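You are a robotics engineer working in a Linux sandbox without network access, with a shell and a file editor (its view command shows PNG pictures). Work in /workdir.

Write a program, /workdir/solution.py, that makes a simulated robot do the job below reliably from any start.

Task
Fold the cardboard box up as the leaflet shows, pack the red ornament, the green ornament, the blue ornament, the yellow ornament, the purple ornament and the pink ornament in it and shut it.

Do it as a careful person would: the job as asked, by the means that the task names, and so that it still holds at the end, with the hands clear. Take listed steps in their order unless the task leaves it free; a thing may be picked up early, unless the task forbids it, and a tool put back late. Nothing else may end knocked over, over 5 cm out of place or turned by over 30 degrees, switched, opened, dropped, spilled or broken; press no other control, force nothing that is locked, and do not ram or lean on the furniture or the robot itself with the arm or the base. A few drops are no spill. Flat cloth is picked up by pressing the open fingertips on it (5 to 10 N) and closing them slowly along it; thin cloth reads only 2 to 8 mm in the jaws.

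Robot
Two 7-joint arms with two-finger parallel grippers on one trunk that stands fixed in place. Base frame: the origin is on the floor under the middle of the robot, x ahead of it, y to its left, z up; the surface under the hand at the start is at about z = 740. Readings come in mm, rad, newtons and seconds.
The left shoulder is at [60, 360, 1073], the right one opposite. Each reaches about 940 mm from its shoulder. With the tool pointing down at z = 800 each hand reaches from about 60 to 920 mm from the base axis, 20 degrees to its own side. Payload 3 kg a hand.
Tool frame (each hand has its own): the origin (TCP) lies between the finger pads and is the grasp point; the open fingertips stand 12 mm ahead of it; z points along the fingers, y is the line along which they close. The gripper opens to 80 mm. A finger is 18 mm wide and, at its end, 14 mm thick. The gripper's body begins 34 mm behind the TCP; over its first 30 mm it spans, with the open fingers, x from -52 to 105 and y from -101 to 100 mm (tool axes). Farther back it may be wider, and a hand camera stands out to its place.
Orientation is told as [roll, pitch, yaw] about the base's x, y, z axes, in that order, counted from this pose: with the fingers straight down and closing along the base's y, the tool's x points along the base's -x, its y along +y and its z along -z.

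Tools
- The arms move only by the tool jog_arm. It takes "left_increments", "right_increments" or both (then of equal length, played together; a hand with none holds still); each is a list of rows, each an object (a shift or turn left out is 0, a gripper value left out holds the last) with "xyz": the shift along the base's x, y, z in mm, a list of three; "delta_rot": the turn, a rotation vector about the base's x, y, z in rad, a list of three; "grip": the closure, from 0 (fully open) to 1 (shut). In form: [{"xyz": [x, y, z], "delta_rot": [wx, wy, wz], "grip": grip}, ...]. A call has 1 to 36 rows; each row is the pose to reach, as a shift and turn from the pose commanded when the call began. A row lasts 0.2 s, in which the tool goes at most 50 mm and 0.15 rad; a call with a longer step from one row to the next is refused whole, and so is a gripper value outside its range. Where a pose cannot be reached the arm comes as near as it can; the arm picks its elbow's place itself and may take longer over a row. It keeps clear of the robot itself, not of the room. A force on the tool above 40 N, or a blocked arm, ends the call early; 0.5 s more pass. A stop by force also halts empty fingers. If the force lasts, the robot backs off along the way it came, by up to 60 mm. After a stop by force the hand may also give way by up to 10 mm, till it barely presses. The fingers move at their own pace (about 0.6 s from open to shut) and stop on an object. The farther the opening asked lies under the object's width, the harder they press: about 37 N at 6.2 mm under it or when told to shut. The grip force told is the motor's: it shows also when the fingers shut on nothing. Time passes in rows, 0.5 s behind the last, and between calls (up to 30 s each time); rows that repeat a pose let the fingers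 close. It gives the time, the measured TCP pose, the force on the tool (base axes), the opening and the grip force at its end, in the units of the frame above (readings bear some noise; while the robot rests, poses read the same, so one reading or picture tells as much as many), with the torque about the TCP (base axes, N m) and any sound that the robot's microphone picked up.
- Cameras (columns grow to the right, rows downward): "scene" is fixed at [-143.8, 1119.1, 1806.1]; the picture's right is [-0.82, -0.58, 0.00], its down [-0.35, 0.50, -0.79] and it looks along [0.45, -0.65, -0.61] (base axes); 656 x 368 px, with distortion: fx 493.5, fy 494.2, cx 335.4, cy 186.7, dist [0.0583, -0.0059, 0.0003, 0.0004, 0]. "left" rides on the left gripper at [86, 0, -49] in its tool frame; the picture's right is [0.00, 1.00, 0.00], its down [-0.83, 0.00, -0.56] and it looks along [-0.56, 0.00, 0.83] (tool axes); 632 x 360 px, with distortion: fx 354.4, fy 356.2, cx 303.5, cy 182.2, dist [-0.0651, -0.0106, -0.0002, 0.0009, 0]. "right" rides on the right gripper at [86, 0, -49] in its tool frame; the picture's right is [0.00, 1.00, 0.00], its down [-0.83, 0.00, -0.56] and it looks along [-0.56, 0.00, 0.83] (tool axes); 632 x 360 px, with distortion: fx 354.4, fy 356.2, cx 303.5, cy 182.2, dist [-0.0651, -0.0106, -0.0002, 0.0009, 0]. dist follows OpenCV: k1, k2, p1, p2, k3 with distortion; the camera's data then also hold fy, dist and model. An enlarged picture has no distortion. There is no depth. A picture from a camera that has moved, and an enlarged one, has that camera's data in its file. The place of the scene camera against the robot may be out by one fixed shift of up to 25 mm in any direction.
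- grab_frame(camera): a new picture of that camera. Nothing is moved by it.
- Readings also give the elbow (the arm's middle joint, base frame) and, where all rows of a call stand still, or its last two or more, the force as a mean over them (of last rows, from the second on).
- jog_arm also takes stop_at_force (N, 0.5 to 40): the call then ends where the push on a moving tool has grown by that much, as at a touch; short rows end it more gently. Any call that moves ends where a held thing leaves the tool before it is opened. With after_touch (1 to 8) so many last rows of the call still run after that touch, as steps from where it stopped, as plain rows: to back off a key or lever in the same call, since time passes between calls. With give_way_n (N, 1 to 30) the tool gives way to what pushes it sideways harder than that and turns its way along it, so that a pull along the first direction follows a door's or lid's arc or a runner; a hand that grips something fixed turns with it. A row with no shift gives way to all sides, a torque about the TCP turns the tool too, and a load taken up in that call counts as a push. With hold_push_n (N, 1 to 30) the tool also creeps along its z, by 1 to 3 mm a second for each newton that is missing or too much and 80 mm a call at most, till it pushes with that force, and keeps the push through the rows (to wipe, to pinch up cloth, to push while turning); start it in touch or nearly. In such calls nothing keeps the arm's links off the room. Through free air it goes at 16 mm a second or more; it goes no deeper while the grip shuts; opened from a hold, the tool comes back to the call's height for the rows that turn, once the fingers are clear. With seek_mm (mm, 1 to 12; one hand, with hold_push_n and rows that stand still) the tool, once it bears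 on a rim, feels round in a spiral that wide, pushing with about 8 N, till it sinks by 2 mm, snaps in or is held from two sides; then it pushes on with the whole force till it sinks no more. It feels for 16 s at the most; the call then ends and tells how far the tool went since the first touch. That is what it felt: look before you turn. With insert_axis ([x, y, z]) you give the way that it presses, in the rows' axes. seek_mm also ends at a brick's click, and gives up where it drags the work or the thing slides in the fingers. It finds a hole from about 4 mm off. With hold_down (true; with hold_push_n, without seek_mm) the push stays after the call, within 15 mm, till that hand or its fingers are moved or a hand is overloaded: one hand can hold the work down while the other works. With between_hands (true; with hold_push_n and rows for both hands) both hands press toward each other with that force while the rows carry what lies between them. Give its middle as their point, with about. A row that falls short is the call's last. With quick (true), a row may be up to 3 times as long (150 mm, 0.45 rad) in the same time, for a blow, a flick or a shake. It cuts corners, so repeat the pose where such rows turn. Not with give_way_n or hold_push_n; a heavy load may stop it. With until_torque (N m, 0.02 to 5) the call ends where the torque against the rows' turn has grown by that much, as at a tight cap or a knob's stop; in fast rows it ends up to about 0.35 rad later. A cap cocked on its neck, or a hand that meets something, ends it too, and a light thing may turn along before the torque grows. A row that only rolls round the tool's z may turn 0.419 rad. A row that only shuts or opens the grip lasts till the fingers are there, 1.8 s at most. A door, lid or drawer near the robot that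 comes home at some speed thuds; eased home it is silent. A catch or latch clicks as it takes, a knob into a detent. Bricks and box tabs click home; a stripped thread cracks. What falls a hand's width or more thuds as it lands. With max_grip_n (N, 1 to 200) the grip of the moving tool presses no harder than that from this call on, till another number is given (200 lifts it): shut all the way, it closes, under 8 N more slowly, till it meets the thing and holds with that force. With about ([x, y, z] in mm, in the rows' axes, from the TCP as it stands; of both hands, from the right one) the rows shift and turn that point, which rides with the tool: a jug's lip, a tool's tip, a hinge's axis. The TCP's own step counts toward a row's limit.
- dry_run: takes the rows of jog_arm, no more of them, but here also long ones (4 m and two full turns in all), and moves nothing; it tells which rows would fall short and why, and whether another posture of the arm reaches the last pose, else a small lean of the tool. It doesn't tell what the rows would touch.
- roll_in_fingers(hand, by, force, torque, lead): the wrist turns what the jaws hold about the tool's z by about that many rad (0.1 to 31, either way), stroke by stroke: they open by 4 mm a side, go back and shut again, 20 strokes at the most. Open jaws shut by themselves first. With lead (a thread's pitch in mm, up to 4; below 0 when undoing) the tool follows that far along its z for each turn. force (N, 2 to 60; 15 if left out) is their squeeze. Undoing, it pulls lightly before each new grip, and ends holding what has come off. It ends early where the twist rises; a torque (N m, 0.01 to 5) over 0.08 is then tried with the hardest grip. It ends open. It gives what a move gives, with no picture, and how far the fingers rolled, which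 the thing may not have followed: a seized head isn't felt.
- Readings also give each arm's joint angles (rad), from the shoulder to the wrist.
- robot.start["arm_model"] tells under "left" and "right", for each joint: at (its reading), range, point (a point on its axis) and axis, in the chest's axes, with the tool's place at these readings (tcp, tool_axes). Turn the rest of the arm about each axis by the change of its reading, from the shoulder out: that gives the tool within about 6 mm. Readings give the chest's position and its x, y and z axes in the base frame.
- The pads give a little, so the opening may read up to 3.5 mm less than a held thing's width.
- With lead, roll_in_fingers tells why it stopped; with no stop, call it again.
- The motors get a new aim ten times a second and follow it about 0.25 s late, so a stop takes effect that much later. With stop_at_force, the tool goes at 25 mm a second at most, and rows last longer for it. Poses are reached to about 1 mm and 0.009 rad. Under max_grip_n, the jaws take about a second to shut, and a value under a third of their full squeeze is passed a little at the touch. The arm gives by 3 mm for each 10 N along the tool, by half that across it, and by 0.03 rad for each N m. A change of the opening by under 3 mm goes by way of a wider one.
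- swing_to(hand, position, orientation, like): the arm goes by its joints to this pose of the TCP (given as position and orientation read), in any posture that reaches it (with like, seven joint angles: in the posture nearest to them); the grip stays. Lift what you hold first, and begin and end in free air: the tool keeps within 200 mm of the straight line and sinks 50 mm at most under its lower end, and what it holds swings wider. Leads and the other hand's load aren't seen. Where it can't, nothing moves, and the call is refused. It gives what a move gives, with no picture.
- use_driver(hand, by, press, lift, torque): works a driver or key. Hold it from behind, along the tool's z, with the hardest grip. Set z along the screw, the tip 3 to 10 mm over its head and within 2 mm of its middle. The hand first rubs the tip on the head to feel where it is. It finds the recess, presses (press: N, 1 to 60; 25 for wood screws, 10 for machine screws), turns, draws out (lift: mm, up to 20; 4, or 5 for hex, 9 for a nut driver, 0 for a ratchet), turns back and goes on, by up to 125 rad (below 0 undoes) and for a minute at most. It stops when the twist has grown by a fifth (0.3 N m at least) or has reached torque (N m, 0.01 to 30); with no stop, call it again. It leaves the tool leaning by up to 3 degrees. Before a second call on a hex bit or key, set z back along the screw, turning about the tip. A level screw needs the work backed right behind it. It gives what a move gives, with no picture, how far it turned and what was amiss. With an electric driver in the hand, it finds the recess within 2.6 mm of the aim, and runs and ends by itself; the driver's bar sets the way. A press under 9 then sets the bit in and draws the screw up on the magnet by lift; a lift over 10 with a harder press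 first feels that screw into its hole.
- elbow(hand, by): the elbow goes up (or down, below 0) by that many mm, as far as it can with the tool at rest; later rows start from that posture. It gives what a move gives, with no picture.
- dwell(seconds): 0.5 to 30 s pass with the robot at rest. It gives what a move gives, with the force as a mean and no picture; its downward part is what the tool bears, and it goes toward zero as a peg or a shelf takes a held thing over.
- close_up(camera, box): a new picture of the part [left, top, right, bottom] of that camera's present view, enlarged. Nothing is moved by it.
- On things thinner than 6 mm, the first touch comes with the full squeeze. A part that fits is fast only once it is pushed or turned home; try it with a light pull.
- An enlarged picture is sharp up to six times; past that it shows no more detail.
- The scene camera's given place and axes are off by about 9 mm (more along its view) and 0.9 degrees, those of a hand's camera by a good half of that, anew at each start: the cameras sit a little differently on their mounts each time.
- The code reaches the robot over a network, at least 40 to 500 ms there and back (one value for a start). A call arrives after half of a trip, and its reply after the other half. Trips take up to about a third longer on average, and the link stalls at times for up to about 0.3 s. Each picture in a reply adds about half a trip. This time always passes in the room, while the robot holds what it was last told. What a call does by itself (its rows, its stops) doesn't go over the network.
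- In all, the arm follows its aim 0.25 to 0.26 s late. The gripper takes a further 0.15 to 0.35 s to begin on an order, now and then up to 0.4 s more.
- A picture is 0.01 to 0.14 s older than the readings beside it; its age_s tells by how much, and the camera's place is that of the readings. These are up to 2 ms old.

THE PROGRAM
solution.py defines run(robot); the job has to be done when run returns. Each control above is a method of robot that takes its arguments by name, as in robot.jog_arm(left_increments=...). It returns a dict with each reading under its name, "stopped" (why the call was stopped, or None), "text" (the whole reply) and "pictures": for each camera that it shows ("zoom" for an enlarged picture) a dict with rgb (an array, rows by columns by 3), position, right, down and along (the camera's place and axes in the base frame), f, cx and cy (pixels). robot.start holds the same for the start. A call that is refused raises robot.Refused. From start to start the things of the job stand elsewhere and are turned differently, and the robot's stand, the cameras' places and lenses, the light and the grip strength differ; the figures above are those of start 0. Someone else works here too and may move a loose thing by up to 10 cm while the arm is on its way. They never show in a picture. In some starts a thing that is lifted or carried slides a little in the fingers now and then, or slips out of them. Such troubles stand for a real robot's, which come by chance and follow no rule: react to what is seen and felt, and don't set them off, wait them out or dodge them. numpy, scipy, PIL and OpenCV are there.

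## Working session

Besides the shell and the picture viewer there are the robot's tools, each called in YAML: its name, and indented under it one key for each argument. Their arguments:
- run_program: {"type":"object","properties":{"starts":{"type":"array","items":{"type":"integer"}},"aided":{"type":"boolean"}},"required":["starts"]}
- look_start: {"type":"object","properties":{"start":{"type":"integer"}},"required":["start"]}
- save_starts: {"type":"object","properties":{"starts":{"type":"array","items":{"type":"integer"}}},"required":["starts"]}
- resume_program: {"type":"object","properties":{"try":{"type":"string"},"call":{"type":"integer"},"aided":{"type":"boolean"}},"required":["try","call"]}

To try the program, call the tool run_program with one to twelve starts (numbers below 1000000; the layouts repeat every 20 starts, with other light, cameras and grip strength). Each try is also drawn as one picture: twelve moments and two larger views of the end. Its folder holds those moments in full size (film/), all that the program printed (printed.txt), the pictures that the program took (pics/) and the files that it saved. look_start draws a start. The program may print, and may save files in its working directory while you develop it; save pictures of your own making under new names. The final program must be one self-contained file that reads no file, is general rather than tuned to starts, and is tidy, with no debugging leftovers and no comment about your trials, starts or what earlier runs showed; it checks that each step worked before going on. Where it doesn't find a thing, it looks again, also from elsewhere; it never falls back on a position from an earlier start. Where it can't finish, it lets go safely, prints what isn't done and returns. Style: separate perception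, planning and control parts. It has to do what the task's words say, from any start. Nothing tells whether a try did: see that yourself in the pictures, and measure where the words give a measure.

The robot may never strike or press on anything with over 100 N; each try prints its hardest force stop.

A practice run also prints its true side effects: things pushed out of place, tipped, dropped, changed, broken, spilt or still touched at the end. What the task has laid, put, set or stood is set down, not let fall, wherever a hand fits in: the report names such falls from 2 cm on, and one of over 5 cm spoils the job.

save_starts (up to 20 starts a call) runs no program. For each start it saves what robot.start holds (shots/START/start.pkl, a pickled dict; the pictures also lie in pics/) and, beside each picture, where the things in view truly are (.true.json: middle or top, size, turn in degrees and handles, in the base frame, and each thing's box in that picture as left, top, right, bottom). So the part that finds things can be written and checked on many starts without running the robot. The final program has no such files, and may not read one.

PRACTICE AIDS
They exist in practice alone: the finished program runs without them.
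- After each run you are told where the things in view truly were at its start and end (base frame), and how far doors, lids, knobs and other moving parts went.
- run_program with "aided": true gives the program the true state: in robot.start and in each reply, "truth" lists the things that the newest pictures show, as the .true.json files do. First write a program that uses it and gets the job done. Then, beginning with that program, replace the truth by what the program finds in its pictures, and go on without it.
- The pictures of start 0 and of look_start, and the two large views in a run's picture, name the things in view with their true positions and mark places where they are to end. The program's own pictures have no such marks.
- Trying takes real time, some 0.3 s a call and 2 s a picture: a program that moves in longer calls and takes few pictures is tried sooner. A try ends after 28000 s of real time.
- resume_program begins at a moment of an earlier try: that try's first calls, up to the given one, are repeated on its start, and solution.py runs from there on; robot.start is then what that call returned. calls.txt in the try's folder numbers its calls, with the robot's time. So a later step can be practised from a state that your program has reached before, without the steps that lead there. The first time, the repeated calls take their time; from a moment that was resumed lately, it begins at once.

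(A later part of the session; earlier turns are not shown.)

```bash
cd /workdir && cat src/60_job.py; cat dev/t.py dev/d3.py dev/h.py
```

```text
# ======================================================================================
# Control: the job, step by step
# ======================================================================================

SIDES = tuple(hand + ' side' for hand in HANDS)
EARS = tuple('%s %s ear' % (hand, end) for hand in HANDS for end in ('front', 'back'))
WINGS = tuple(hand + ' wing' for hand in HANDS)
LID_FOLDS = ('back wall', 'lid', *WINGS, 'flap')
GRIPPED_FOLDS = (('right', 'right wing'), ('left', 'left wing'), ('left', 'flap'))     # and the hand that grips each


class Folding(Bench):
    """The steps that fold the box up.  Each checks its outcome and raises Mishap if it is to be tried again."""

    def need(self, fold, low, high=360):
        if not low <= self.box.folds[fold] <= high:
            raise Mishap('the %s stands at %.0f degrees' % (fold, self.box.folds[fold]))

    def survey(self):
        """Finds the blank, learns how the cameras sit and measures the free room round the blank."""
        self.arms.move({'left': Frame(215, 140, 0).path([survey_pose((0, 0, 460), 310)])}, rest=1)
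        views = [self.view('left')]
        box = search_box(views, Box(Frame(500, 140, 0)), 240, 44)
        box, found = fit_box(views, box, cameras=[self.cameras['left']], reaches=(14, 10, 7, 4))
        if found < WELL_FOUND:
            raise Mishap('the blank is not in sight')
        for pose in (survey_pose((-110, 165, 400), 50), watch_pose()):
            self.move({hand: [pose] for hand in HANDS}, frame=Frame(*box.frame.origin[:2], 0))
            views += [self.view(hand) for hand in HANDS]
        self.box, found = fit_box(views, box, cameras=list(self.cameras.values()))
        if found < WELL_FOUND:
            raise Mishap('the blank is not where it was')
        near, far = free_length(views, self.box)
        x = folding_place(near, far)
        y = lane_middle(self.box.frame.origin[1], *free_width(views[1:3], self.box, x))
        self.folding_frame, self.closing_frame = Frame(x, y, 0), Frame(closing_place(near, far), y, 0)

    def square_up(self):
        """Slides the blank to where both hands have room round it."""
        start, goal = self.box.frame, self.folding_frame
        if start.near(goal, 7, 4):
            return
        self.hover({hand: [shifted(drag_pose(), w=90)] for hand in HANDS})
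        self.move({hand: descent(drag_pose()) for hand in HANDS})
        frames = slide_frames(start, goal.moved(angle=0.3 * (goal.angle - start.angle)))    # the card lags in a turn
        self.arms.move({hand: [frame.path(mirrored(hand, [drag_pose()]))[0] for frame in frames] for hand in HANDS},
                       step=5, rest=1)
        self.box = self.box.placed(goal)
        self.stand_by(*HANDS)
        self.look(HANDS)
        if not self.box.frame.near(goal, 7, 4):
            raise Mishap('the blank did not come along')

    def lift_sides(self):
        if max(self.box.folds[side] for side in SIDES) < 5:
            self.square_up()
        self.hover({hand: [shifted(side_landing(), w=90)] for hand in HANDS})
        self.move({hand: descent(side_landing()) for hand in HANDS})
        self.move({hand: side_lift_path() for hand in HANDS})
        self.stand_by(*HANDS)
        self.look(HANDS, dict.fromkeys(SIDES, 30))
        for side in SIDES:
            self.need(side, 18)

    def crease_sides(self):
        over, back = side_crease_paths()
        self.hover({hand: over[:1] for hand in HANDS})
        self.move({hand: over for hand in HANDS}, rest=18)
        self.move({hand: back for hand in HANDS}, rest=0)
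        self.stand_by(*HANDS)
        self.look(HANDS, {**dict.fromkeys(SIDES, 88), **dict.fromkeys(EARS, -20)})
        for side in SIDES:
            self.need(side, 81)

    def watching(self):
        return lid_watch_pose() if self.box.folds['back wall'] > 20 else watch_pose()

    def hold(self, hand, pinching):
        """Makes this hand the holder, the other one standing by."""
        if self.holder == hand:
            return
        if self.holder:
            self.release()
            self.stand_by(OTHER[hand], pose=self.watching())
            self.look(HANDS)
        if not pinching:
            return self.press(hand)
        self.pinch(hand)
        if not self.box.frame.near(self.closing_frame, 15, 5):
            frames = slide_frames(self.box.frame, self.closing_frame)
            self.arms.move({hand: [frame.path(mirrored(hand, [pinch_pose()]))[0] for frame in frames]}, rest=1)
            self.box = self.box.placed(self.closing_frame)
            self.stand_by(OTHER[hand])
            self.look([OTHER[hand]])

    def fold_ear(self, hand, end):
        ear = '%s %s ear' % (hand, 'front' if end < 0 else 'back')
        self.hold(OTHER[hand], pinching=end > 0)
        over, back = ear_paths(end)
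        self.move({hand: over}, rest=22)
        self.move({hand: back}, rest=0)
        if end < 0:
            push, leave = side_nudge_paths()
            self.move({hand: push}, rest=6)
            self.move({hand: leave}, rest=0)
        self.stand_by(hand)
        self.look([hand], {ear: 92, hand + ' side': 88})
        self.need(ear, 80)

    def lift_front(self):
        hand = 'right'
        self.hold('left', pinching=False)
        start = strip_pose(-157, -1, -3, outside=True)
        self.move({hand: [shifted(start, w=130), shifted(start, w=70)] + descent(start)})
        self.move({hand: [strip_pose(-147.5, -0.8, -3, outside=True)]}, step=3)
        radius = 78.5
        for low, high in ((0, 8), (8, 18), (18, 30), (30, 43), (43, 56)):
            self.move({hand: [strip_edge(a, radius) for a in np.linspace(low, high, 4)[1:]]}, rest=2)
            radius += np.clip((self.force(hand) @ heading(180 - high) - 4.8) * 0.45, -2, 2)
        self.move({hand: strip_leave_path()}, rest=0)
        self.stand_by(hand, pose=watch_pose(-70))
        self.look([hand], {'front wall': 20})
        self.need('front wall', 10)

    def roll_front(self):
        hand = 'right'
        self.hold('left', pinching=False)
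        raising, (bend, down) = wall_raise_path(), roll_paths()
        self.move({hand: [shifted(raising[0], w=60)] + raising})
        self.move({hand: bend})
        self.release()
        self.move({'left': [watch_pose(60, 160, 150)]}, rest=0)
        self.arms.heard = ''
        self.move({hand: down}, rest=0)
        self.move({hand: [latch_pose(-50, 13, -8, 27)]}, step=4)
        self.move({hand: [latch_pose(-62, 12, -8)]}, step=4, rest=3)
        self.move({hand: [latch_pose(pitch=-3), latch_pose()]}, rest=2)
        self.move({hand: [latch_pose()]}, rest=3, max_grip_n=6)
        self.move({hand: [latch_pose(w=7)]}, step=2, rest=3)
        self.move({hand: [latch_pose(-46, 11, 0, 40)]}, max_grip_n=200)
        self.stand_by(*HANDS)
        self.box = self.box.folded({'front wall': 90, 'wall top': 81, 'inner wall': 99})
        self.look(HANDS)
        if self.arms.heard.count('click') < 2:
            raise Mishap('the tabs did not click home')

    def raise_back(self):
        self.hold('left', pinching=True)
        tipping, lowering, up, down = back_wall_paths()
        self.move(dict(zip(HANDS, tipping)))
        self.move(dict(zip(HANDS, lowering)))
        self.move({'right': up}, rest=20)
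        self.move({'right': down}, rest=0)
        self.stand_by('right', pose=lid_watch_pose())
        self.look(['right'], {'back wall': 44, 'lid': 3})
        self.need('back wall', 33)

    def bend_by_grip(self, hand, fold):
        self.hold(OTHER[hand], pinching=True)
        grip, bend, leave = flap_paths() if fold == 'flap' else wing_paths()
        self.move({hand: grip}, rest=3)
        self.move({hand: bend}, rest=3)
        self.move({hand: leave}, rest=0)
        self.stand_by(hand, pose=lid_watch_pose())
        self.look([hand], {fold: 52, 'back wall': 44})
        self.need(fold, 38)


class Packing(Folding):
    """The steps that put the ornaments in, with the right hand while the left one watches."""

    def __init__(self, robot):
        super().__init__(robot)
        self.loose, self.packed = {}, {}        # the faces' middles: in the base frame; in the box frame

    def reach(self, path, **options):
        return self.move({'right': mirrored('right', path)}, **options)

    def note_ornaments(self, level=22.0):
        """Notes where the ornaments lie that the right hand sees, and returns their colours."""
        faces = find_ornaments(self.view('right'), level)
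        for colour, face in faces.items():
            self.forget(colour)
            if in_box(self.box.frame.to_local(face)):
                self.packed[colour] = self.box.frame.to_local(face)
            else:
                self.loose[colour] = face
        return list(faces)

    def forget(self, colour):
        self.loose.pop(colour, None)
        self.packed.pop(colour, None)

    def faces(self):
        return {**{colour: self.box.frame.to_local(face) for colour, face in self.loose.items()}, **self.packed}

    def find(self, colour):
        for u, v in SEARCH_PLACES:
            if colour not in self.faces():
                self.stand_by('right', pose=watch_pose(u, v, 200))
                self.note_ornaments()
        if colour not in self.faces():
            raise Mishap('the %s ornament is not in sight' % colour)

    def carrying(self):
        return abs(self.pose('right').opening - 2 * ORNAMENT_RADIUS) < 6

    def pick(self, colour):
        """Grips the ornament and returns the pose in which it did."""
        others = self.faces()
        face = others.pop(colour)
        grip = pick_pose(self.box, face, list(others.values()))
        here = mirrored('right', [self.aim('right')])[0]
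        way = carry_path(here._replace(opening=grip.opening), grip)[1:2] if abs(here.position[1]) < 130 else []
        self.reach([shifted(pose, w=20) for pose in way] + [at_level(grip, CARRY_LEVEL + 6)])
        self.forget(colour)
        self.note_ornaments()
        seen = self.faces().get(colour)
        if seen is None or np.linalg.norm((seen - face)[:2]) > 15:
            raise Mishap('the %s ornament is not where it was' % colour)
        self.forget(colour)
        grip = grip._replace(position=grip.position + seen - face)
        self.reach([shifted(grip, w=w) for w in (40, 25)])
        if self.reach([grip], step=4, stop_at_force=4):
            raise Mishap('the fingers met something beside the %s ornament' % colour)
        grip = grip._replace(opening=SHUT)
        self.reach([grip], max_grip_n=20)
        if not self.carrying():
            raise Mishap('the fingers missed the %s ornament' % colour)
        return grip

    def set_down(self, pose):
        """Lowers the ornament from above till it bears on something, and lets go there if that is low enough."""
        path = [at_level(pose, CARRY_LEVEL - 1), shifted(pose, w=14)] + descent(shifted(pose, w=-3))[2:]
        self.reach([step._replace(opening=SHUT) for step in path], step=5, stop_at_force=3)
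        height = self.pose('right').position[2] - pose.position[2]
        if height > 12:
            raise Mishap('something is in the way, %.0f mm above the ornament\'s place' % height)
        here = self.aim('right')._replace(opening=PUT_OPENING)
        self.move({'right': [here]})
        self.move({'right': [shifted(here, w=12), at_level(here, CARRY_LEVEL + 6)]})

    def pack(self, colour):
        self.find(colour)
        if colour in self.packed and well_packed(self.packed[colour]):
            return
        grip = self.pick(colour)
        try:
            slot = put_pose(self.box, list(self.packed.values()))
            self.reach(carry_path(grip, slot))
            self.box = self.check_place(HANDS)
            if not self.carrying():
                raise Mishap('the %s ornament slipped out of the fingers' % colour)
            self.set_down(slot)
        except Trouble:
            if self.carrying() and self.aim('right').opening == SHUT:
                self.reach(carry_path(mirrored('right', [self.aim('right')])[0], grip))
                self.set_down(grip)
            raise
        self.packed[colour] = slot.position - (TIP - GRIP_DEPTH) * W
        self.note_ornaments(FLOOR + ORNAMENT_HEIGHT)

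    def pack_all(self):
        """Packs what isn't in the box yet and then looks in."""
        self.release()
        self.stand_by('left', pose=watch_pose(20, 180, 300))
        self.stand_by('right', pose=lid_watch_pose())
        self.look(HANDS)
        for colour in COLOURS:
            self.pack(colour)
        self.stand_by('right', pose=watch_pose(0, 30, 200))
        self.look(HANDS)
        self.packed = {}
        self.note_ornaments(FLOOR + ORNAMENT_HEIGHT)
        for colour in COLOURS:
            if colour not in self.packed or not well_packed(self.packed[colour]):
                raise Mishap('the %s ornament does not lie well in the box' % colour)


class Job(Packing):
    """The steps that shut the box, and the order of all steps."""

    def put_wings_in(self):
        self.release()
        self.stand_by(*HANDS, pose=lid_watch_pose())
        self.look(HANDS, {fold: self.box.folds[fold] for fold in LID_FOLDS})
        for hand, fold in GRIPPED_FOLDS:
            if self.box.folds[fold] < 35:
                self.bend_by_grip(hand, fold)
                return self.put_wings_in()
        come, over = lid_raise_paths(self.box.folds['back wall'], self.box.folds['lid'])
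        self.hover({hand: path[:1] for hand, path in zip(HANDS, come)})
        self.move(dict(zip(HANDS, come)))
        self.move({'left': over})
        self.move({'right': stop_to_wing_path()})
        for paths in wings_in_paths():
            self.move(dict(zip(HANDS, paths)))
        self.stand_by(*HANDS)
        self.box = self.box.placed(self.box.frame.moved(u=5))
        self.look(HANDS, dict(zip(LID_FOLDS, (90, 73, 90, 90, 54))))
        self.need('lid', 62)
        for wing in WINGS:
            self.need(wing, 82)

    def shut_lid(self):
        come, tuck = flap_tuck_paths(self.box.folds['lid'])
        self.hover({hand: path[:1] for hand, path in zip(HANDS, come)})
        self.move(dict(zip(HANDS, come)))
        self.move({'right': tuck})
        self.move({'left': back_stop_leave_path()})
        press, leave = lid_shut_paths()
        self.move({'right': press}, rest=10)
        self.move({'right': leave}, rest=0)
        self.stand_by(*HANDS)
        self.look(HANDS, dict(zip(LID_FOLDS, (90, 90, 90, 90, 90))))
        self.need('lid', 86)
        self.need('flap', 70)

    def steps(self):
        """What each step does, the step, and the folds that may have changed if it goes wrong."""
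        return [('find the blank', self.survey, ()),
                ('lift the sides', self.lift_sides, SIDES),
                ('fold the sides up', self.crease_sides, SIDES + EARS),
                *[('fold the %s front ear in' % hand, partial(self.fold_ear, hand, -1), (hand + ' front ear',)) for hand in HANDS],
                ('lift the front wall', self.lift_front, ('front wall',)),
                ('roll the front wall over', self.roll_front, ('front wall', 'wall top', 'inner wall')),
                *[('fold the %s back ear in' % hand, partial(self.fold_ear, hand, 1), (hand + ' back ear',)) for hand in HANDS],
                ('raise the back wall', self.raise_back, ('back wall', 'lid')),
                *[('fold the ' + fold, partial(self.bend_by_grip, hand, fold), LID_FOLDS) for hand, fold in GRIPPED_FOLDS],
                ('pack the ornaments', self.pack_all, ()),
                ('put the wings in', self.put_wings_in, LID_FOLDS),
                ('shut the lid', self.shut_lid, LID_FOLDS)]

    def let_go(self):
        """Opens the jaws a little where they are, and draws both hands back."""
        self.release()
        for hand in HANDS:
            pose = self.aim(hand)
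            if pose.position[2] < 200:
                self.move({hand: [pose._replace(opening=min(self.pose(hand).opening + 8, OPEN))]}, max_grip_n=200)
        self.stand_by(*HANDS, pose=self.watching())

    def attempt(self, step, folds, tries=4):
        for tried in range(1, tries + 1):
            try:
                if tried > 1:
                    self.let_go()
                    self.look(HANDS, {fold: self.box.folds[fold] for fold in folds})
                return step()
            except Mishap as mishap:
                print('Try %d: %s.' % (tried, mishap))
        raise Trouble('it went wrong %d times' % tries)


def run(robot):
    job = Job(robot)
    steps = job.steps()
    for done, (task, step, folds) in enumerate(steps):
        try:
            job.attempt(step, folds)
        except (Trouble, robot.Refused) as trouble:
            print('Could not %s: %s.' % (task, trouble))
            print('Not done: %s.' % ', '.join(task for task, *_ in steps[done:]))
            with suppress(Trouble, robot.Refused):
                job.let_go()
            return
    print('The box is folded, packed and shut.')


# ---- dev: the real program, with the truth printed beside its estimates
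def tname(n): return 'cardboard box ' + n.replace(' wing', ' lid wing').replace('flap', 'lid flap')
def short(n): return ''.join(w[0] for w in n.split())
_fit = fit_box
def fit_box(*a, **k):
    r = _fit(*a, **k); fit_box.found = r[1]; fit_box.box = r[0]; return r
class DevJob(Job):
    def __init__(s, robot):
        super().__init__(robot); s.spy = robot
    def say(s, what):
        T = s.spy.truth; e = ''
        if 'cardboard box' in T:
            B = s.spy.box(); f = fit_box.box.frame; e = 'err %s %.1f' % (B.to_local(f.origin)[:2], f.angle - B.angle)
        s.spy.out('%3d %4.0fs %s found %.2f %s' % (s.spy.n, s.arms.reading['clock'], what, fit_box.found, e))
    def look(s, hands, expected=None):
        try: super().look(hands, expected)
        finally:
            T = s.spy.truth; s.spy.state(s)
            s.say('look %s ' % ''.join(h[0] for h in hands) + ' '.join('%s %.0f/%s' % (short(n), s.box.folds[n], '%.0f' % T[tname(n)]['now'] + '?' * (T[tname(n)]['n'] <= s.spy.n - len(hands)) if tname(n) in T else '-') for n in expected or ()))
    def check_place(s, hands):
        try: return super().check_place(hands)
        finally: s.spy.state(s); s.say('check')
    def note_ornaments(s, *a):
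        r = super().note_ornaments(*a); T = s.spy.truth; F = s.faces(); out = []
        for c in r:
            t = T.get(c + ' ornament'); p = s.box.frame.to_base(F[c])
            out.append('%s %s' % (c[:3], p - t['centre'] - vec(0, 0, 8) if t else F[c]))
        s.spy.out('%3d orn ' % s.spy.n + ' '.join(out) + (' | ' + ' '.join(str(np.round(p[:2]).astype(int)) for p in s.packed.values()) if len(r) == 6 else '')); return r
    def attempt(s, step, folds, **k):
        f = getattr(step, 'func', step); s.spy.tag = ' '.join([f.__name__] + [str(x) for x in getattr(step, 'args', ())]); s.spy.out('== ' + s.spy.tag)
        return super().attempt(step, folds, **k)
def go(J, first=0, last=99):
    for task, step, folds in J.steps()[first:last]: J.attempt(step, folds)
    print('ALL DONE %.0f s' % J.arms.reading['clock'])
def resumed(robot, run, call):
    """job state as it was at that call of that run"""
    J = DevJob(robot); S = [s for n, s in pickle.load(open('/workdir/runs/%s/states.pkl' % run, 'rb')) if n <= call][-1]
    J.box = Box(Frame(*S['frame']), S['folds']); J.holder, J.pinching, J.loose, J.packed = S['holder'], S['pinching'], S['loose'], S['packed']
    J.folding_frame, J.closing_frame = Frame(*S['ff']), Frame(*S['cf'])
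    for h in HANDS: J.cameras[h].mount, J.cameras[h].white = S['cams'][h]
    return J
def main(robot):
    go(DevJob(robot))


# ---------------- dev harness ----------------
import pickle, time
np.set_printoptions(precision=1, suppress=True, linewidth=200)
class Spy:
    """wraps the robot, logs every call"""
    def __init__(s, robot):
        s.r = robot; s.Refused = robot.Refused; s.start = robot.start; s.log = []; s.truth = {}; s.n = 0; s.tag = ''; s.lines = []; s.states = []
        s.keep('start', {}, robot.start)
    def keep(s, name, kw, r):
        for t in r.get('truth') or []: s.truth[t['name']] = dict(t, n=s.n)
        d = {k: v for k, v in r.items() if k not in ('pictures', 'arm_model')}
        d['pictures'] = {c: dict(p, rgb=cv2.imencode('.png', p['rgb'])[1]) for c, p in (r.get('pictures') or {}).items()}
        s.log.append((s.n, s.tag, name, kw, d))
        if name != 'start':
            txt = [l for l in r['text'].split('\n') if l and not l.startswith(('left_', 'right_', 'chest', 'clock', 'left joints', 'right joints', 'stops so far'))]
            txt = ' | '.join(txt)
            if txt and name not in ('grab_frame', 'close_up') and 'as much as was asked' not in txt: s.out('  # %d %s' % (s.n, txt[:260]))
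    def __getattr__(s, name):
        def call(**kw):
            s.n += 1
            try: r = getattr(s.r, name)(**kw)
            except s.Refused as e:
                print('  # REFUSED', s.n, name, e); s.n -= 1; raise
            s.keep(name, kw, r); return r
        return call
    def out(s, t): s.lines.append(t)
    def state(s, J):
        fr = lambda f: (*f.origin[:2], f.angle)
        s.states.append((s.n, dict(frame=fr(J.box.frame), folds=dict(J.box.folds), holder=J.holder, pinching=J.pinching, loose=dict(J.loose), packed=dict(J.packed),
             ff=fr(J.folding_frame), cf=fr(J.closing_frame), cams={h: (c.mount.copy(), c.white) for h, c in J.cameras.items()})))
    def save(s):
        pickle.dump(s.log, open('log.pkl', 'wb')); pickle.dump(s.states, open('states.pkl', 'wb')); open('dev.txt', 'w').write('\n'.join(s.lines) + '\n')
    def box(s):
        t = s.truth['cardboard box']; return Frame(t['centre'][0], t['centre'][1], t['yaw'] + 90)
    def angles(s):
        return ' '.join(''.join(w[0] for w in k.split()[2:]) + (':' if t['n'] >= s.n - 1 else '?') + '%.0f' % t['now'] for k, t in sorted(s.truth.items()) if 'now' in t and abs(t['now']) > 0.6)
def run(robot):
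    global print
    spy = Spy(robot); import builtins
    def print(*a): builtins.print(spy.n, spy.tag, *a); spy.out('!! ' + ' '.join(map(str, a)))
    try: main(spy)
    except Trouble as e: print('TROUBLE', e)
    finally: spy.save()
```

```bash
cd /workdir && cat dev/chk.py dev/fake.py; ls dev runs | head -150
```

```text
"""offline check of fold estimates against the truth"""
exec(open('/workdir/dev/off.py').read())
def tname(n): return 'cardboard box ' + n.replace(' wing', ' lid wing').replace('flap', 'lid flap')
def states(L):
    S={}; T={}
    for n,tag,name,kw,d in L:
        for t in d.get('truth') or []: T[t['name']]=t
        if 'cardboard box' in T:
            t=T['cardboard box']; S[n]=Box(Frame(*t['centre'][:2],t['yaw']+90),{k:T[tname(k)]['now'] for k in NAMES if tname(k) in T})
    return S
def prepare(run):
    L=load(run); cams={h:Camera() for h in HANDS}; Vs=views_of(L,cams); S=states(L)
    fit_box(Vs[:5],S[Vs[4].n],cameras=list(cams.values()))
    return L,{v.n:v for v in Vs},S
def prepare2(run):
    """views by call, true states, and the program's own states"""
    L=load(run); ST=pickle.load(open(glob.glob(f'/workdir/runs/{run}*/states.pkl')[0],'rb')); cams={h:Camera() for h in HANDS}
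    for h in HANDS: cams[h].mount,cams[h].white=ST[-1][1]['cams'][h]
    return L,{v.n:v for v in views_of(L,cams)},states(L),{n:Box(Frame(*s['frame']),s['folds']) for n,s in ST}
def wire(v,box,z=1):
    im=cv2.resize(np.clip(v.rgb*1.2,0,255).astype(np.uint8),None,fx=z,fy=z,interpolation=cv2.INTER_CUBIC)
    m,f,rim=projected_edges(v,box); px=v.project(m); ok=v.contains(px)&(v.meets(px,box)[1]>np.linalg.norm(m-v.eye()[0],axis=1)-6)
    for p in px[ok]: cv2.circle(im,tuple(((p+.5)*z*16-8).astype(int)),12,(0,255,255),-1,cv2.LINE_AA,4)
    return im
def dump(run,a,b,hands='lr'):
    L=load(run); S=states(L)
    for n,tag,name,kw,d in L[a:b+1]:
        if name=='grab_frame': continue
        F=S[n].frame; o=''
        for h in HANDS:
            if h[0] in hands:
                p=rpose(d,h); o+=' | %s %s o%.1f F%s'%(h[0],np.round(F.to_local(p.position+TIP*p.axes[:,2]),1),p.opening,np.round(vec(*d[h+'_wrist_force'])@F.axes).astype(int))
        T=' '.join(''.join(w[0] for w in t['name'].split()[2:])+'%.0f'%t['now'] for t in d.get('truth') or [] if 'now' in t and abs(t['now'])>.6)
        print(n,name[:3],''.join(k[0]+str(len(v)) for k,v in kw.items() if 'incr' in k),o,T,(d.get('stopped') or '')[:50])
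"""offline kinematic stand-in (dev only)"""
exec(open('/workdir/dev/off.py').read()); exec(open('/workdir/dev/kin.py').read())
ST=pickle.load(open('/workdir/shots/0/start.pkl','rb'))
class Fake:
    class Refused(Exception): pass
    def __init__(s):
        s.start=ST; s.q={h:np.array(ST[h+'_joint angles']) for h in HANDS}; s.cmd={h:rpose(ST,h) for h in HANDS}; s.t=0; s.tag=''; s.worst={}; s.trace=[]; s.calls=0
    def note(s,h,err):
        a=ARM[h]; m=np.minimum(s.q[h]-a.lo,a.hi-s.q[h]); k=m.argmin(); w=s.worst.setdefault((s.tag,h[0]),[9,0,0])
        if m[k]<w[0]: w[:2]=round(float(m[k]),2),int(k+1)
        w[2]=max(w[2],round(float(err)*1000,1))
    def reading(s,text='',stopped=None):
        r={'clock':s.t,'text':text+'\nheard: click, click','stopped':stopped}
        for h in HANDS:
            c=s.cmd[h]; r[h+'_position']=list(c.position); r[h+'_orientation']=list(Rotation.from_matrix(c.axes@TOOL_DOWN.T).as_euler('xyz')); r[h+'_opening']=max(c.opening,5); r[h+'_wrist_force']=[0,0,0]
        return r
    def jog_arm(s,left_increments=None,right_increments=None,**o):
        base=dict(s.cmd); R={'left':left_increments,'right':right_increments}; R={h:r for h,r in R.items() if r}; s.calls+=1
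        for k in range(len(next(iter(R.values())))):
            for h,rows in R.items():
                r=rows[k]; p=Pose(base[h].position+r['xyz'],Rotation.from_rotvec(r['delta_rot']).as_matrix()@base[h].axes,80*(1-r['grip']))
                assert np.linalg.norm(p.position-s.cmd[h].position)<=50 and np.linalg.norm(rotation_between(p,s.cmd[h]))<=.15
                s.cmd[h]=p; s.q[h],e=ARM[h].step(s.q[h],p.position,p.axes); s.note(h,e)
            s.t+=.2; s.trace.append((s.tag,dict(s.cmd),dict(s.q)))
        s.t+=.8
        return s.reading('as much as was asked','touch') if 'stop_at_force' in o and not (o['stop_at_force']==4 and s.tag.startswith('pack')) else s.reading()
    def swing_to(s,hand,position,orientation,like):
        p=Pose(vec(*position),Rotation.from_euler('xyz',orientation).as_matrix()@TOOL_DOWN,s.cmd[hand].opening)
        s.q[hand],e=ARM[hand].step(np.array(like,float),p.position,p.axes,it=40); s.cmd[hand]=p; s.note(hand,e); s.t+=1.8; s.calls+=1
        return s.reading()
class FakeJob(Job):
    def view(s,hand): pass
    def look(s,hands,expected=None): s.box=s.box.folded(expected or {})
    def check_place(s,hands): return s.box
    def carrying(s): return True
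    def note_ornaments(s,level=22):
        for c,p in s.world.items():
            if c not in s.packed: s.loose[c]=p
        if s.done: s.packed=dict(s.done)
        if len(s.packed)==6: s.done=dict(s.packed)
def trial(x,y,xc,xo,yo=-52,first=1):
    F=Fake(); J=FakeJob(F); J.box=Box(Frame(x+20,y,12)); J.folding_frame=Frame(x,y,0); J.closing_frame=Frame(xc,y,0); J.done=None
    J.world={c:vec(xo+76*(k%3-1),yo-76*(k//3),762) for k,c in enumerate(COLOURS)}
    J.stand_by(*HANDS)
    for task,step,folds in J.steps()[first:]: F.tag=task; step()
    print(x,y,'t',round(F.t),'calls',F.calls,{k:v for k,v in F.worst.items() if v[0]<.12 or v[2]>.5})
    return F
051: body hit flap tip (must be <44 above fingertip). finger outer face probably tapers 14 -> 26 over 39 mm (packing pushed the walls)
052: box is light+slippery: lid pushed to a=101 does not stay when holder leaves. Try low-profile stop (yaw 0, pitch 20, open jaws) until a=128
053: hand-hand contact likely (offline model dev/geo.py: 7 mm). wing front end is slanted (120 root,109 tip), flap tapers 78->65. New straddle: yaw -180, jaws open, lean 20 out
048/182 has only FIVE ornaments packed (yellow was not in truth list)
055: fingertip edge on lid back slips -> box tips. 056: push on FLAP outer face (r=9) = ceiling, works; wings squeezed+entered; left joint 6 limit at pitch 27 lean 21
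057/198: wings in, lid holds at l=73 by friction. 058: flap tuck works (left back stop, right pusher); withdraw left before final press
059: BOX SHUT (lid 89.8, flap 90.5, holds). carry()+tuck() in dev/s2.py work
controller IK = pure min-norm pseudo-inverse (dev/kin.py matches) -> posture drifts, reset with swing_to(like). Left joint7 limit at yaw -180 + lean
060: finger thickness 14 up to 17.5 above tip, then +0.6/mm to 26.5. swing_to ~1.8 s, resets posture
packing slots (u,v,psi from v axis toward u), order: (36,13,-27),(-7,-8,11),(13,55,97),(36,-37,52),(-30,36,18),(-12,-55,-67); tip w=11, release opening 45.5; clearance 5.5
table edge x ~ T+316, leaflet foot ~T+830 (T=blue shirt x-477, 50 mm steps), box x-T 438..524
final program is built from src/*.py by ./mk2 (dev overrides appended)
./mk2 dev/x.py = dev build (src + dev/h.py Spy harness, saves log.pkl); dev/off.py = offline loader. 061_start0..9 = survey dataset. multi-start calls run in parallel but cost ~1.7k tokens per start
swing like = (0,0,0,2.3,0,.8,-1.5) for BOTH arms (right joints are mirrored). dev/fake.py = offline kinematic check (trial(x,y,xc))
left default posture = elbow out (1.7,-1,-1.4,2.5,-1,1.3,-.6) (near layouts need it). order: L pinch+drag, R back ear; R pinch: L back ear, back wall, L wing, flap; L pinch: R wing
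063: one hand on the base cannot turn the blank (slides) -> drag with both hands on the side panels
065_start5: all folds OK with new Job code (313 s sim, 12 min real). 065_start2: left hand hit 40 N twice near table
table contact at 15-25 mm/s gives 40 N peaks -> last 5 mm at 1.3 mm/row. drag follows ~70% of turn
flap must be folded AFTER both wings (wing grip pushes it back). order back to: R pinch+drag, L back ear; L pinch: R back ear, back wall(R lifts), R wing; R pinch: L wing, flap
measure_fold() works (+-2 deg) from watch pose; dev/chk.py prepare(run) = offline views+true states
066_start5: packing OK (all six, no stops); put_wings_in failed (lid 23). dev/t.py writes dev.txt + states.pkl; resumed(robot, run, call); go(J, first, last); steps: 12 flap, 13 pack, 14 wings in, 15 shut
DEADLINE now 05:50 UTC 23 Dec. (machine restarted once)
067 (starts 0-4,6-8, full job, aided logging): false "box is not where it was" alarms (check_place), 40 N stops in lift_sides/crease; start 7 reached closing
dev:
chk.py
d1.py
d2.py
d3.py
d4.py
e1.py
e10.py
e11.py
e12.py
e13.py
e14.py
e15.py
e16.py
e17.py
e18.py
e19.py
e2.py
e20.py
e21.py
e3.py
e4.py
e5.py
e6.py
e7.py
e8.py
e9.py
fake.py
geo.py
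h.py
kin.py
lib.py
off.py
p1.py
s2.py
slots.py
st.py
t.py
tab.npy

runs:
002_start2
003_start2
004_start0
005_start0
006_start0
007_start0
008_start0
009_start0
010_start0
011_start0
012_start0
013_start0
014_start0
015_start0
016_start0
017_start0
018_start0
019_start0
020_start0
021_start0
022_start0
023_start0
024_start0
025_start0
026_start0
027_start0
028_start0
029_start0
030_start0
031_start0
032_start0
033_start0
034_start0
035_start0
036_start0
037_start0
038_start0
039_start0
040_start0
041_start0
042_start0
043_start0
044_start0
045_start0
046_start0
047_start0
048_start0
049_start0
050_start0
051_start0
052_start0
053_start0
054_start0
055_start0
056_start0
057_start0
058_start0
059_start0
060_start0
061_start0
061_start1
061_start2
061_start3
061_start4
061_start5
061_start6
061_start7
061_start8
061_start9
062_start9
063_start1
063_start2
063_start5
064_start2
064_start5
065_start2
065_start5
066_start5
067_start0
067_start1
067_start2
067_start3
067_start4
067_start6
067_start7
067_start8
```

```bash
cd /workdir && cp -r src src_bak_1215 && cat dev/off.py dev/kin.py && for s in 0 1 2 3; do echo "--- $s"; cat runs/067_start$s/dev.txt | cut -c1-200 | head -70; done
```

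```text
import glob, pickle, time, sys
for _f in sorted(glob.glob('/workdir/src/[0-9]*.py')): exec(compile(open(_f).read(),_f,'exec'))
from PIL import Image
np.set_printoptions(precision=2,suppress=True,linewidth=200)
def load(run):
    L=pickle.load(open(glob.glob(f'/workdir/runs/{run}*/log.pkl')[0],'rb'))
    for n,tag,name,kw,d in L:
        for p in d['pictures'].values(): p['rgb']=cv2.imdecode(p['rgb'],1)
    return L
def pics(L): return [(n,tag,c,p,d) for n,tag,name,kw,d in L for c,p in d['pictures'].items()]
def sheet(ims,name='m.png',cols=3,scale=1):
    if scale!=1: ims=[cv2.resize(i,None,fx=scale,fy=scale,interpolation=cv2.INTER_AREA) for i in ims]
    ims=[np.dstack([i]*3) if i.ndim==2 else i for i in ims]
    h=max(i.shape[0] for i in ims); w=max(i.shape[1] for i in ims); n=-(-len(ims)//cols)
    o=np.zeros((h*n,w*min(cols,len(ims)),3),np.uint8)
    for k,i in enumerate(ims): o[k//cols*h:k//cols*h+i.shape[0],k%cols*w:k%cols*w+i.shape[1]]=i
    Image.fromarray(o).save('/workdir/'+name)

def rpose(d,h):
    return Pose(vec(*d[h+'_position']),Rotation.from_euler('xyz',d[h+'_orientation']).as_matrix()@TOOL_DOWN,d[h+'_opening'])
def views_of(L,cams):
    out=[]; last=L[0][4]
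    for n,tag,name,kw,d in L:
        if 'left_position' in d: last=d
        for c,p in d['pictures'].items():
            if n and c in HANDS:
                v=View(p,cams[c],np.concatenate([hand_solids(rpose(last,h),h!=c) for h in HANDS])); v.n,v.tag,v.hand,v.truth,v.reading=n,tag,c,{t['name']:t for t in d.get('truth') or []},last; out.append(v)
    return out
def truth_box(L):
    t=[t for l in L for t in l[4].get('truth') or [] if t['name']=='cardboard box'][-1]; return Frame(*t['centre'][:2],t['yaw']+90)
def overlay(v,box,z=2,reach=3):
    im=cv2.resize(np.clip(v.rgb*1.2,0,255).astype(np.uint8),None,fx=z,fy=z,interpolation=cv2.INTER_CUBIC); e=outer_edges(v,box); o=match_edges(v,e,reach)
    for p,k in zip(e.pixels,o):
        if v.contains(p): cv2.circle(im,tuple(((p+.5)*z*16-8).astype(int)),20,(0,255,0) if abs(k)<1.5 else (255,0,0),-1,cv2.LINE_AA,4)
    return im
"""offline arm kinematics (dev only)"""
import numpy as np, pickle, math
from scipy.spatial.transform import Rotation as Rot
AM=pickle.load(open('/workdir/shots/0/start.pkl','rb'))['arm_model']
def rodr(a,t):
    K=np.array([[0,-a[2],a[1]],[a[2],0,-a[0]],[-a[1],a[0],0]]); return np.eye(3)+math.sin(t)*K+(1-math.cos(t))*K@K
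class Arm:
    def __init__(s,h):
        m=AM[h]; s.q0=np.array(m['at']); s.ax=[np.array(a)/np.linalg.norm(a) for a in m['axis']]; s.pt=np.array(m['point'])+[0,0,1073]
        s.tcp=np.array(m['tcp'])+[0,0,1073]; s.R=np.array(m['tool_axes']).T; s.lo,s.hi=np.array(m['range']).T
    def fk(s,q):
        R=np.eye(3); t=np.zeros(3); A=[]; P=[]
        for a,p,d in zip(s.ax,s.pt,q-s.q0):
            A.append(R@a); P.append(R@p+t); Q=rodr(a,d); t=t+R@(p-Q@p); R=R@Q
        p=R@s.tcp+t; A=np.array(A); P=np.array(P)
        return p,R@s.R,np.vstack([np.cross(A,p-P).T/1000,A.T]),P
    def step(s,q,p,R,k=0.,qn=None,w=None,it=12):
        q=q.copy(); w=np.ones(7) if w is None else w
        for i in range(it):
            p1,R1,J,P=s.fk(q); e=np.r_[(p-p1)/1000,Rot.from_matrix(R@R1.T).as_rotvec()]
            if i and np.abs(e).max()<1e-4: break
            free=w.copy()
            for _ in range(3):
                Jw=J*free; Ji=Jw.T@np.linalg.inv(Jw@J.T+1e-5*np.eye(6)); dq=Ji@e
                if k and i==0: dq+=(np.eye(7)-Ji@J)@(k*(qn-q)*(free>0))
                bad=((q+dq<s.lo)|(q+dq>s.hi))&(free>0)
                if not bad.any(): break
                free[bad]=0
            q=np.clip(q+dq*min(1,.3/max(1e-9,np.abs(dq).max())),s.lo,s.hi)
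        return q,np.abs(e).max()
ARM={h:Arm(h) for h in ('left','right')}
--- 0
== survey
== lift_sides
 11   11s check found 0.98 err [-0.2  0.1] -0.5
 18   22s look lr  found 1.00 err [-0.2  0.5] 0.0
 21   24s check found 1.00 err [-0.3  0.1] 0.0
  # 23 stopped in row 19 (left hand): the force on the tool passed its limit at 40 N (the readings are from after the stop); the commanded pose is now the measured one
!! Try 1: the arm was stopped: stopped in row 19 (left hand): the force on the tool passed its limit at 40 N (the readings are from after the stop); the commanded pose is now the measured one.
 30   37s look lr ls 14/13 rs 16/15 found 0.89 err [-0.8 -0.5] -0.2
 33   40s check found 0.78 err [-0.9 -0.4] -0.2
 40   53s look lr ls 16/15 rs 50/50 found 0.82 err [-0.7  0.2] 0.4
!! Try 2: the left side stands at 16 degrees.
 45   57s look lr ls 17/15 rs 50/50 found 0.83 err [-0.5  0.3] 0.4
 48   60s check found 0.67 err [-0.8  0.1] 0.5
 55   73s look lr ls 16/16 rs 50/50 found 0.83 err [-0.4  0.1] -0.3
!! Try 3: the left side stands at 16 degrees.
 60   77s look lr ls 17/16 rs 49/50 found 0.83 err [-0.4  0.2] -0.3
 63   80s check found 0.71 err [-0.8 -0.3] -0.3
 70   92s look lr ls 17/16 rs 49/49 found 0.80 err [-0.9  0.1] -0.2
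!! Try 4: the left side stands at 17 degrees.
!! TROUBLE it went wrong 4 times
--- 1
== survey
== lift_sides
 11   12s check found 0.88 err [-0.6  0. ] -0.2
 18   23s look lr  found 1.00 err [-1.1 -0.3] -0.5
 21   25s check found 1.00 err [-1.1 -0.2] -0.5
  # 23 stopped in row 3 (left hand): the force on the tool passed its limit at 40 N (the readings are from after the stop); the commanded pose is now the measured one
!! Try 1: the arm was stopped: stopped in row 3 (left hand): the force on the tool passed its limit at 40 N (the readings are from after the stop); the commanded pose is now the measured one.
 30   37s look lr ls -1/-0 rs 0/-0 found 1.00 err [-0.9  0.1] -0.6
 33   40s check found 1.00 err [-0.9  0.1] -0.6
 40   53s look lr ls 30/30 rs 30/30 found 0.83 err [-0.5 -0.1] 0.2
== crease_sides
 43   56s check found 0.79 err [-0.1 -0.2] 0.2
 51   73s look lr ls 89/88 rs 87/88 lfe -24/-24 lbe -25/-25 rfe -22/-23 rbe -23/-23 found 0.98 err [-1.2  0. ] 0.0
== fold_ear left -1
 54   80s check found 0.87 err [-1.1 -0.2] 0.1
 65  104s look l lfe 90/90? ls 89/88 found 0.98 err [-0.4 -0.6] 0.1
== fold_ear right -1
 70  109s look lr  found 0.98 err [-0.8  0. ] 0.0
 73  111s check found 0.97 err [-0.6  0.2] -0.0
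 84  137s look r rfe 91/92? rs 88/88 found 0.98 err [-0.9 -0.6] -0.0
== lift_front
 95  157s look r fw 15/16? found 0.92 err [-0.4 -0.3] 0.1
== roll_front
  # 100 stopped in row 5 (right hand): the held thing left the tool; the commanded pose is now the measured one
  # 101 stopped in row 1 (right hand): the held thing left the tool; the commanded pose is now the measured one
  # 102 stopped in row 1 (right hand): the held thing left the tool; the commanded pose is now the measured one
  # 103 stopped in row 1 (right hand): the held thing left the tool; the commanded pose is now the measured one
  # 104 stopped in row 1 (right hand): the held thing left the tool; the commanded pose is now the measured one
  # 106 stopped in row 3 (right hand): the held thing left the tool; the commanded pose is now the measured one
  # 111 heard: click, click
117  194s look lr  found 0.98 err [-0.5 -0.1] -0.2
== fold_ear left 1
120  196s check found 0.98 err [-0.9  0.1] -0.3
129  215s look l lbe 96/96? ls 91/90 found 0.98 err [-0.4 -0.5] -0.5
== fold_ear right 1
135  221s look lr  found 0.99 err [-0.5 -0.3] -0.5
138  223s check found 0.95 err [-0.5 -0.9] -0.3
147  242s look r rbe 103/95? rs 90/90 found 1.00 err [-0.3  0.6] 0.0
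== raise_back
154  260s look r bw 42/0? l 2/12? found 0.86 err [-0.4  0.5] 0.1
== bend_by_grip right right wing
160  278s look r rw 52/51? bw 43/0? found 0.89 err [-0.2 -0.1] 0.1
== bend_by_grip left left wing
166  284s look lr  found 0.89 err [-0.3 -0.1] 0.1
169  286s check found 0.70 err [-0.7  0.3] -0.0
178  306s look l lw 53/51? bw 43/0? found 0.80 err [-0.3 -0.8] 0.5
== bend_by_grip left flap
184  322s look l f 27/40? bw 42/0? found 0.54 err [-1.2 -0.4] 1.3
!! Try 1: the flap stands at 27 degrees.
192  331s look lr bw 37/0? l 4/-1 lw 52/51 rw 52/51 f 37/40 found 0.94 err [-1.1 -0.6] -0.1
195  337s check found 0.94 err [-1.4 -0. ] -0.2
204  356s look l f 50/55? bw 44/0? found 0.59 err [0.3 0.1] 0.6
== pack_all
212  366s look lr  found 0.71 err [-1.  0.] -0.2
215 orn red [-0.4  1.3 -0. ] gre [-0.9  1.  -0. ] blu [-0.5 -0.3 -0. ] yel [-1.1  0.4 -0. ] pur [-0.7 -0.7 -0. ] pin [-1.3 -0.3  0. ] | 
217 orn red [-1.5  0.9  1.4] gre [-2.7  2.3  2.2] blu [-0.3  1.3 -0.6] yel [-3.2  1.5  1.1]
223  382s check found 0.71 err [-0.5  1.1] 0.8
227 orn red [-0.4  1.8  1.4]
229 orn gre [-1.8  0.8  1.4] yel [-1.7  0.7  0.1]
235  402s check found 0.73 err [0.2 0.6] 1.2
239 orn red [-1.2  1.3  2. ] gre [-1.3  1.4  1.1]
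241 orn blu [-1.5  0.8  0.2] yel [-3.2  2.   2. ] pur [-1.4  0.6 -0.5] pin [-3.3  1.2  0.6]
247  421s check found 0.72 err [-0.7  0.2] 0.8
251 orn red [0.7 1.3 1.3] gre [0.1 1.4 1.3] blu [0.  1.6 0.5]
253 orn yel [-2.2  0.1  1.9] pin [-2.6  0.2  0.7]
259  441s check found 0.75 err [-0.9  0.1] 0.3
263 orn red [-1.4 -0.2  1.4] gre [-1.8 -0.   1.2] yel [-1.8 -0.6  0.9]
265 orn blu [-1.4 -6.5  3. ] pur [-1.7  0.1  1.3] pin [-2.9  1.8  2.1]
271  461s check found 0.48 err [-0.3  2.7] -0.3
!! Try 1: the box is not where it was.
--- 2
== survey
== lift_sides
 11   13s check found 0.93 err [1.4 0.5] -0.2
  # 13 stopped in row 5 (left hand): the force on the tool passed its limit at 40 N (the readings are from after the stop); the commanded pose is now the measured one
!! Try 1: the arm was stopped: stopped in row 5 (left hand): the force on the tool passed its limit at 40 N (the readings are from after the stop); the commanded pose is now the measured one.
 20   28s look lr ls 0/-0 rs -1/0 found 1.00 err [1.7 0.2] -0.3
 23   32s check found 0.92 err [ 1.7 -0.1] -0.3
  # 25 stopped in row 10 (left hand): the force on the tool passed its limit at 40 N (the readings are from after the stop); the commanded pose is now the measured one
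!! Try 2: the arm was stopped: stopped in row 10 (left hand): the force on the tool passed its limit at 40 N (the readings are from after the stop); the commanded pose is now the measured one.
 32   46s look lr ls 0/-0 rs -2/-0 found 0.99 err [0.9 0.7] -0.1
 35   50s check found 0.78 err [1. 0.] -0.1
 42   62s look lr  found 0.99 err [1.  0.8] 0.4
 45   64s check found 0.79 err [0.8 0.2] 0.4
 52   79s look lr ls 30/30 rs 29/30 found 0.86 err [0.8 0.7] 0.3
== crease_sides
 55   83s check found 0.61 err [ 0.8 -0.4] 0.1
  # 56 stopped in row 31 (left hand): the force on the tool passed its limit at 42 N (the readings are from after the stop); the commanded pose is now the measured one
!! Try 1: the arm was stopped: stopped in row 31 (left hand): the force on the tool passed its limit at 42 N (the readings are from after the stop); the commanded pose is now the measured one.
 63   98s look lr ls 82/81 rs 80/81 lfe -1/-1 lbe -1/-2 rfe -2/-2 rbe -2/-2 found 0.91 err [0.7 0.6] 0.4
 66  105s check found 0.78 err [ 0.5 -0.7] 0.3
  # 67 stopped in row 31 (left hand): the force on the tool passed its limit at 42 N (the readings are from after the stop); the commanded pose is now the measured one
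!! Try 2: the arm was stopped: stopped in row 31 (left hand): the force on the tool passed its limit at 42 N (the readings are from after the stop); the commanded pose is now the measured one.
 74  120s look lr ls 85/84 rs 83/84 lfe -4/-5 lbe -5/-5 rfe -2/-3 rbe -3/-3 found 0.97 err [1.6 1. ] 0.4
 77  128s check found 0.90 err [1.5 0.3] 0.4
 85  146s look lr ls 93/92 rs 91/91 lfe -31/-32 lbe -33/-33 rfe -28/-29 rbe -29/-29 found 1.00 err [0.7 1. ] 0.4
== fold_ear left -1
 88  154s check found 0.91 err [0.8 0.9] 0.5
  # 92 left hand out of reach, approached as far as the arm can: row 17 (row 17: the arm would meet the other arm; short by 8.0 mm and 0.035 rad)
!! Try 1: the arm was stopped: a place is out of reach.
  # 96 left hand out of reach, approached as far as the arm can: row 2 (row 2: the arm would meet the other arm; short by 31.0 mm and 0.0 rad) | stopped in row 2 (left hand): the arm was blocked (hand
!! Try 2: the arm was stopped: stopped in row 2 (left hand): the arm was blocked (hand on something outside); the commanded pose is now the measured one.
  # 99 stopped in row 1 (left hand): the arm was blocked (hand on something outside); the commanded pose is now the measured one
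!! Try 3: the arm was stopped: stopped in row 1 (left hand): the arm was blocked (hand on something outside); the commanded pose is now the measured one.
  # 102 stopped in row 1 (left hand): the arm was blocked (hand on something outside); the commanded pose is now the measured one
!! Try 4: the arm was stopped: stopped in row 1 (left hand): the arm was blocked (hand on something outside); the commanded pose is now the measured one.
!! TROUBLE it went wrong 4 times
--- 3
== survey
== lift_sides
 11   10s check found 0.81 err [ 0.1 -0.5] -0.8
 18   23s look lr  found 0.99 err [ 0.7 -0.1] -0.3
 21   24s check found 0.83 err [ 0.4 -0.3] -0.5
 28   37s look lr ls 30/30 rs 28/28 found 0.86 err [ 0.9 -0.2] -0.4
== crease_sides
 31   40s check found 0.52 err [ 0.6 -1.6] -0.6
!! Try 1: the box is not where it was.
 38   46s look lr ls 30/30 rs 27/28 lfe 0/0 lbe -1/0 rfe 1/0 rbe 1/0 found 0.86 err [ 1.1 -0.3] -0.4
 41   52s check found 0.59 err [ 0.7 -1.6] -0.7
!! Try 2: the box is not where it was.
 48   58s look lr ls 30/30 rs 27/28 lfe 0/0 lbe 0/0 rfe 1/0 rbe 1/0 found 0.86 err [ 1.1 -0.3] -0.4
 51   65s check found 0.57 err [ 0.7 -1.3] -0.6
!! Try 3: the box is not where it was.
 58   71s look lr ls 30/30 rs 27/28 lfe 0/0 lbe 0/0 rfe 1/0 rbe 1/0 found 0.85 err [ 0.9 -0.4] -0.4
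 61   77s check found 0.56 err [ 0.8 -1.4] -0.6
!! Try 4: the box is not where it was.
!! TROUBLE it went wrong 4 times
```

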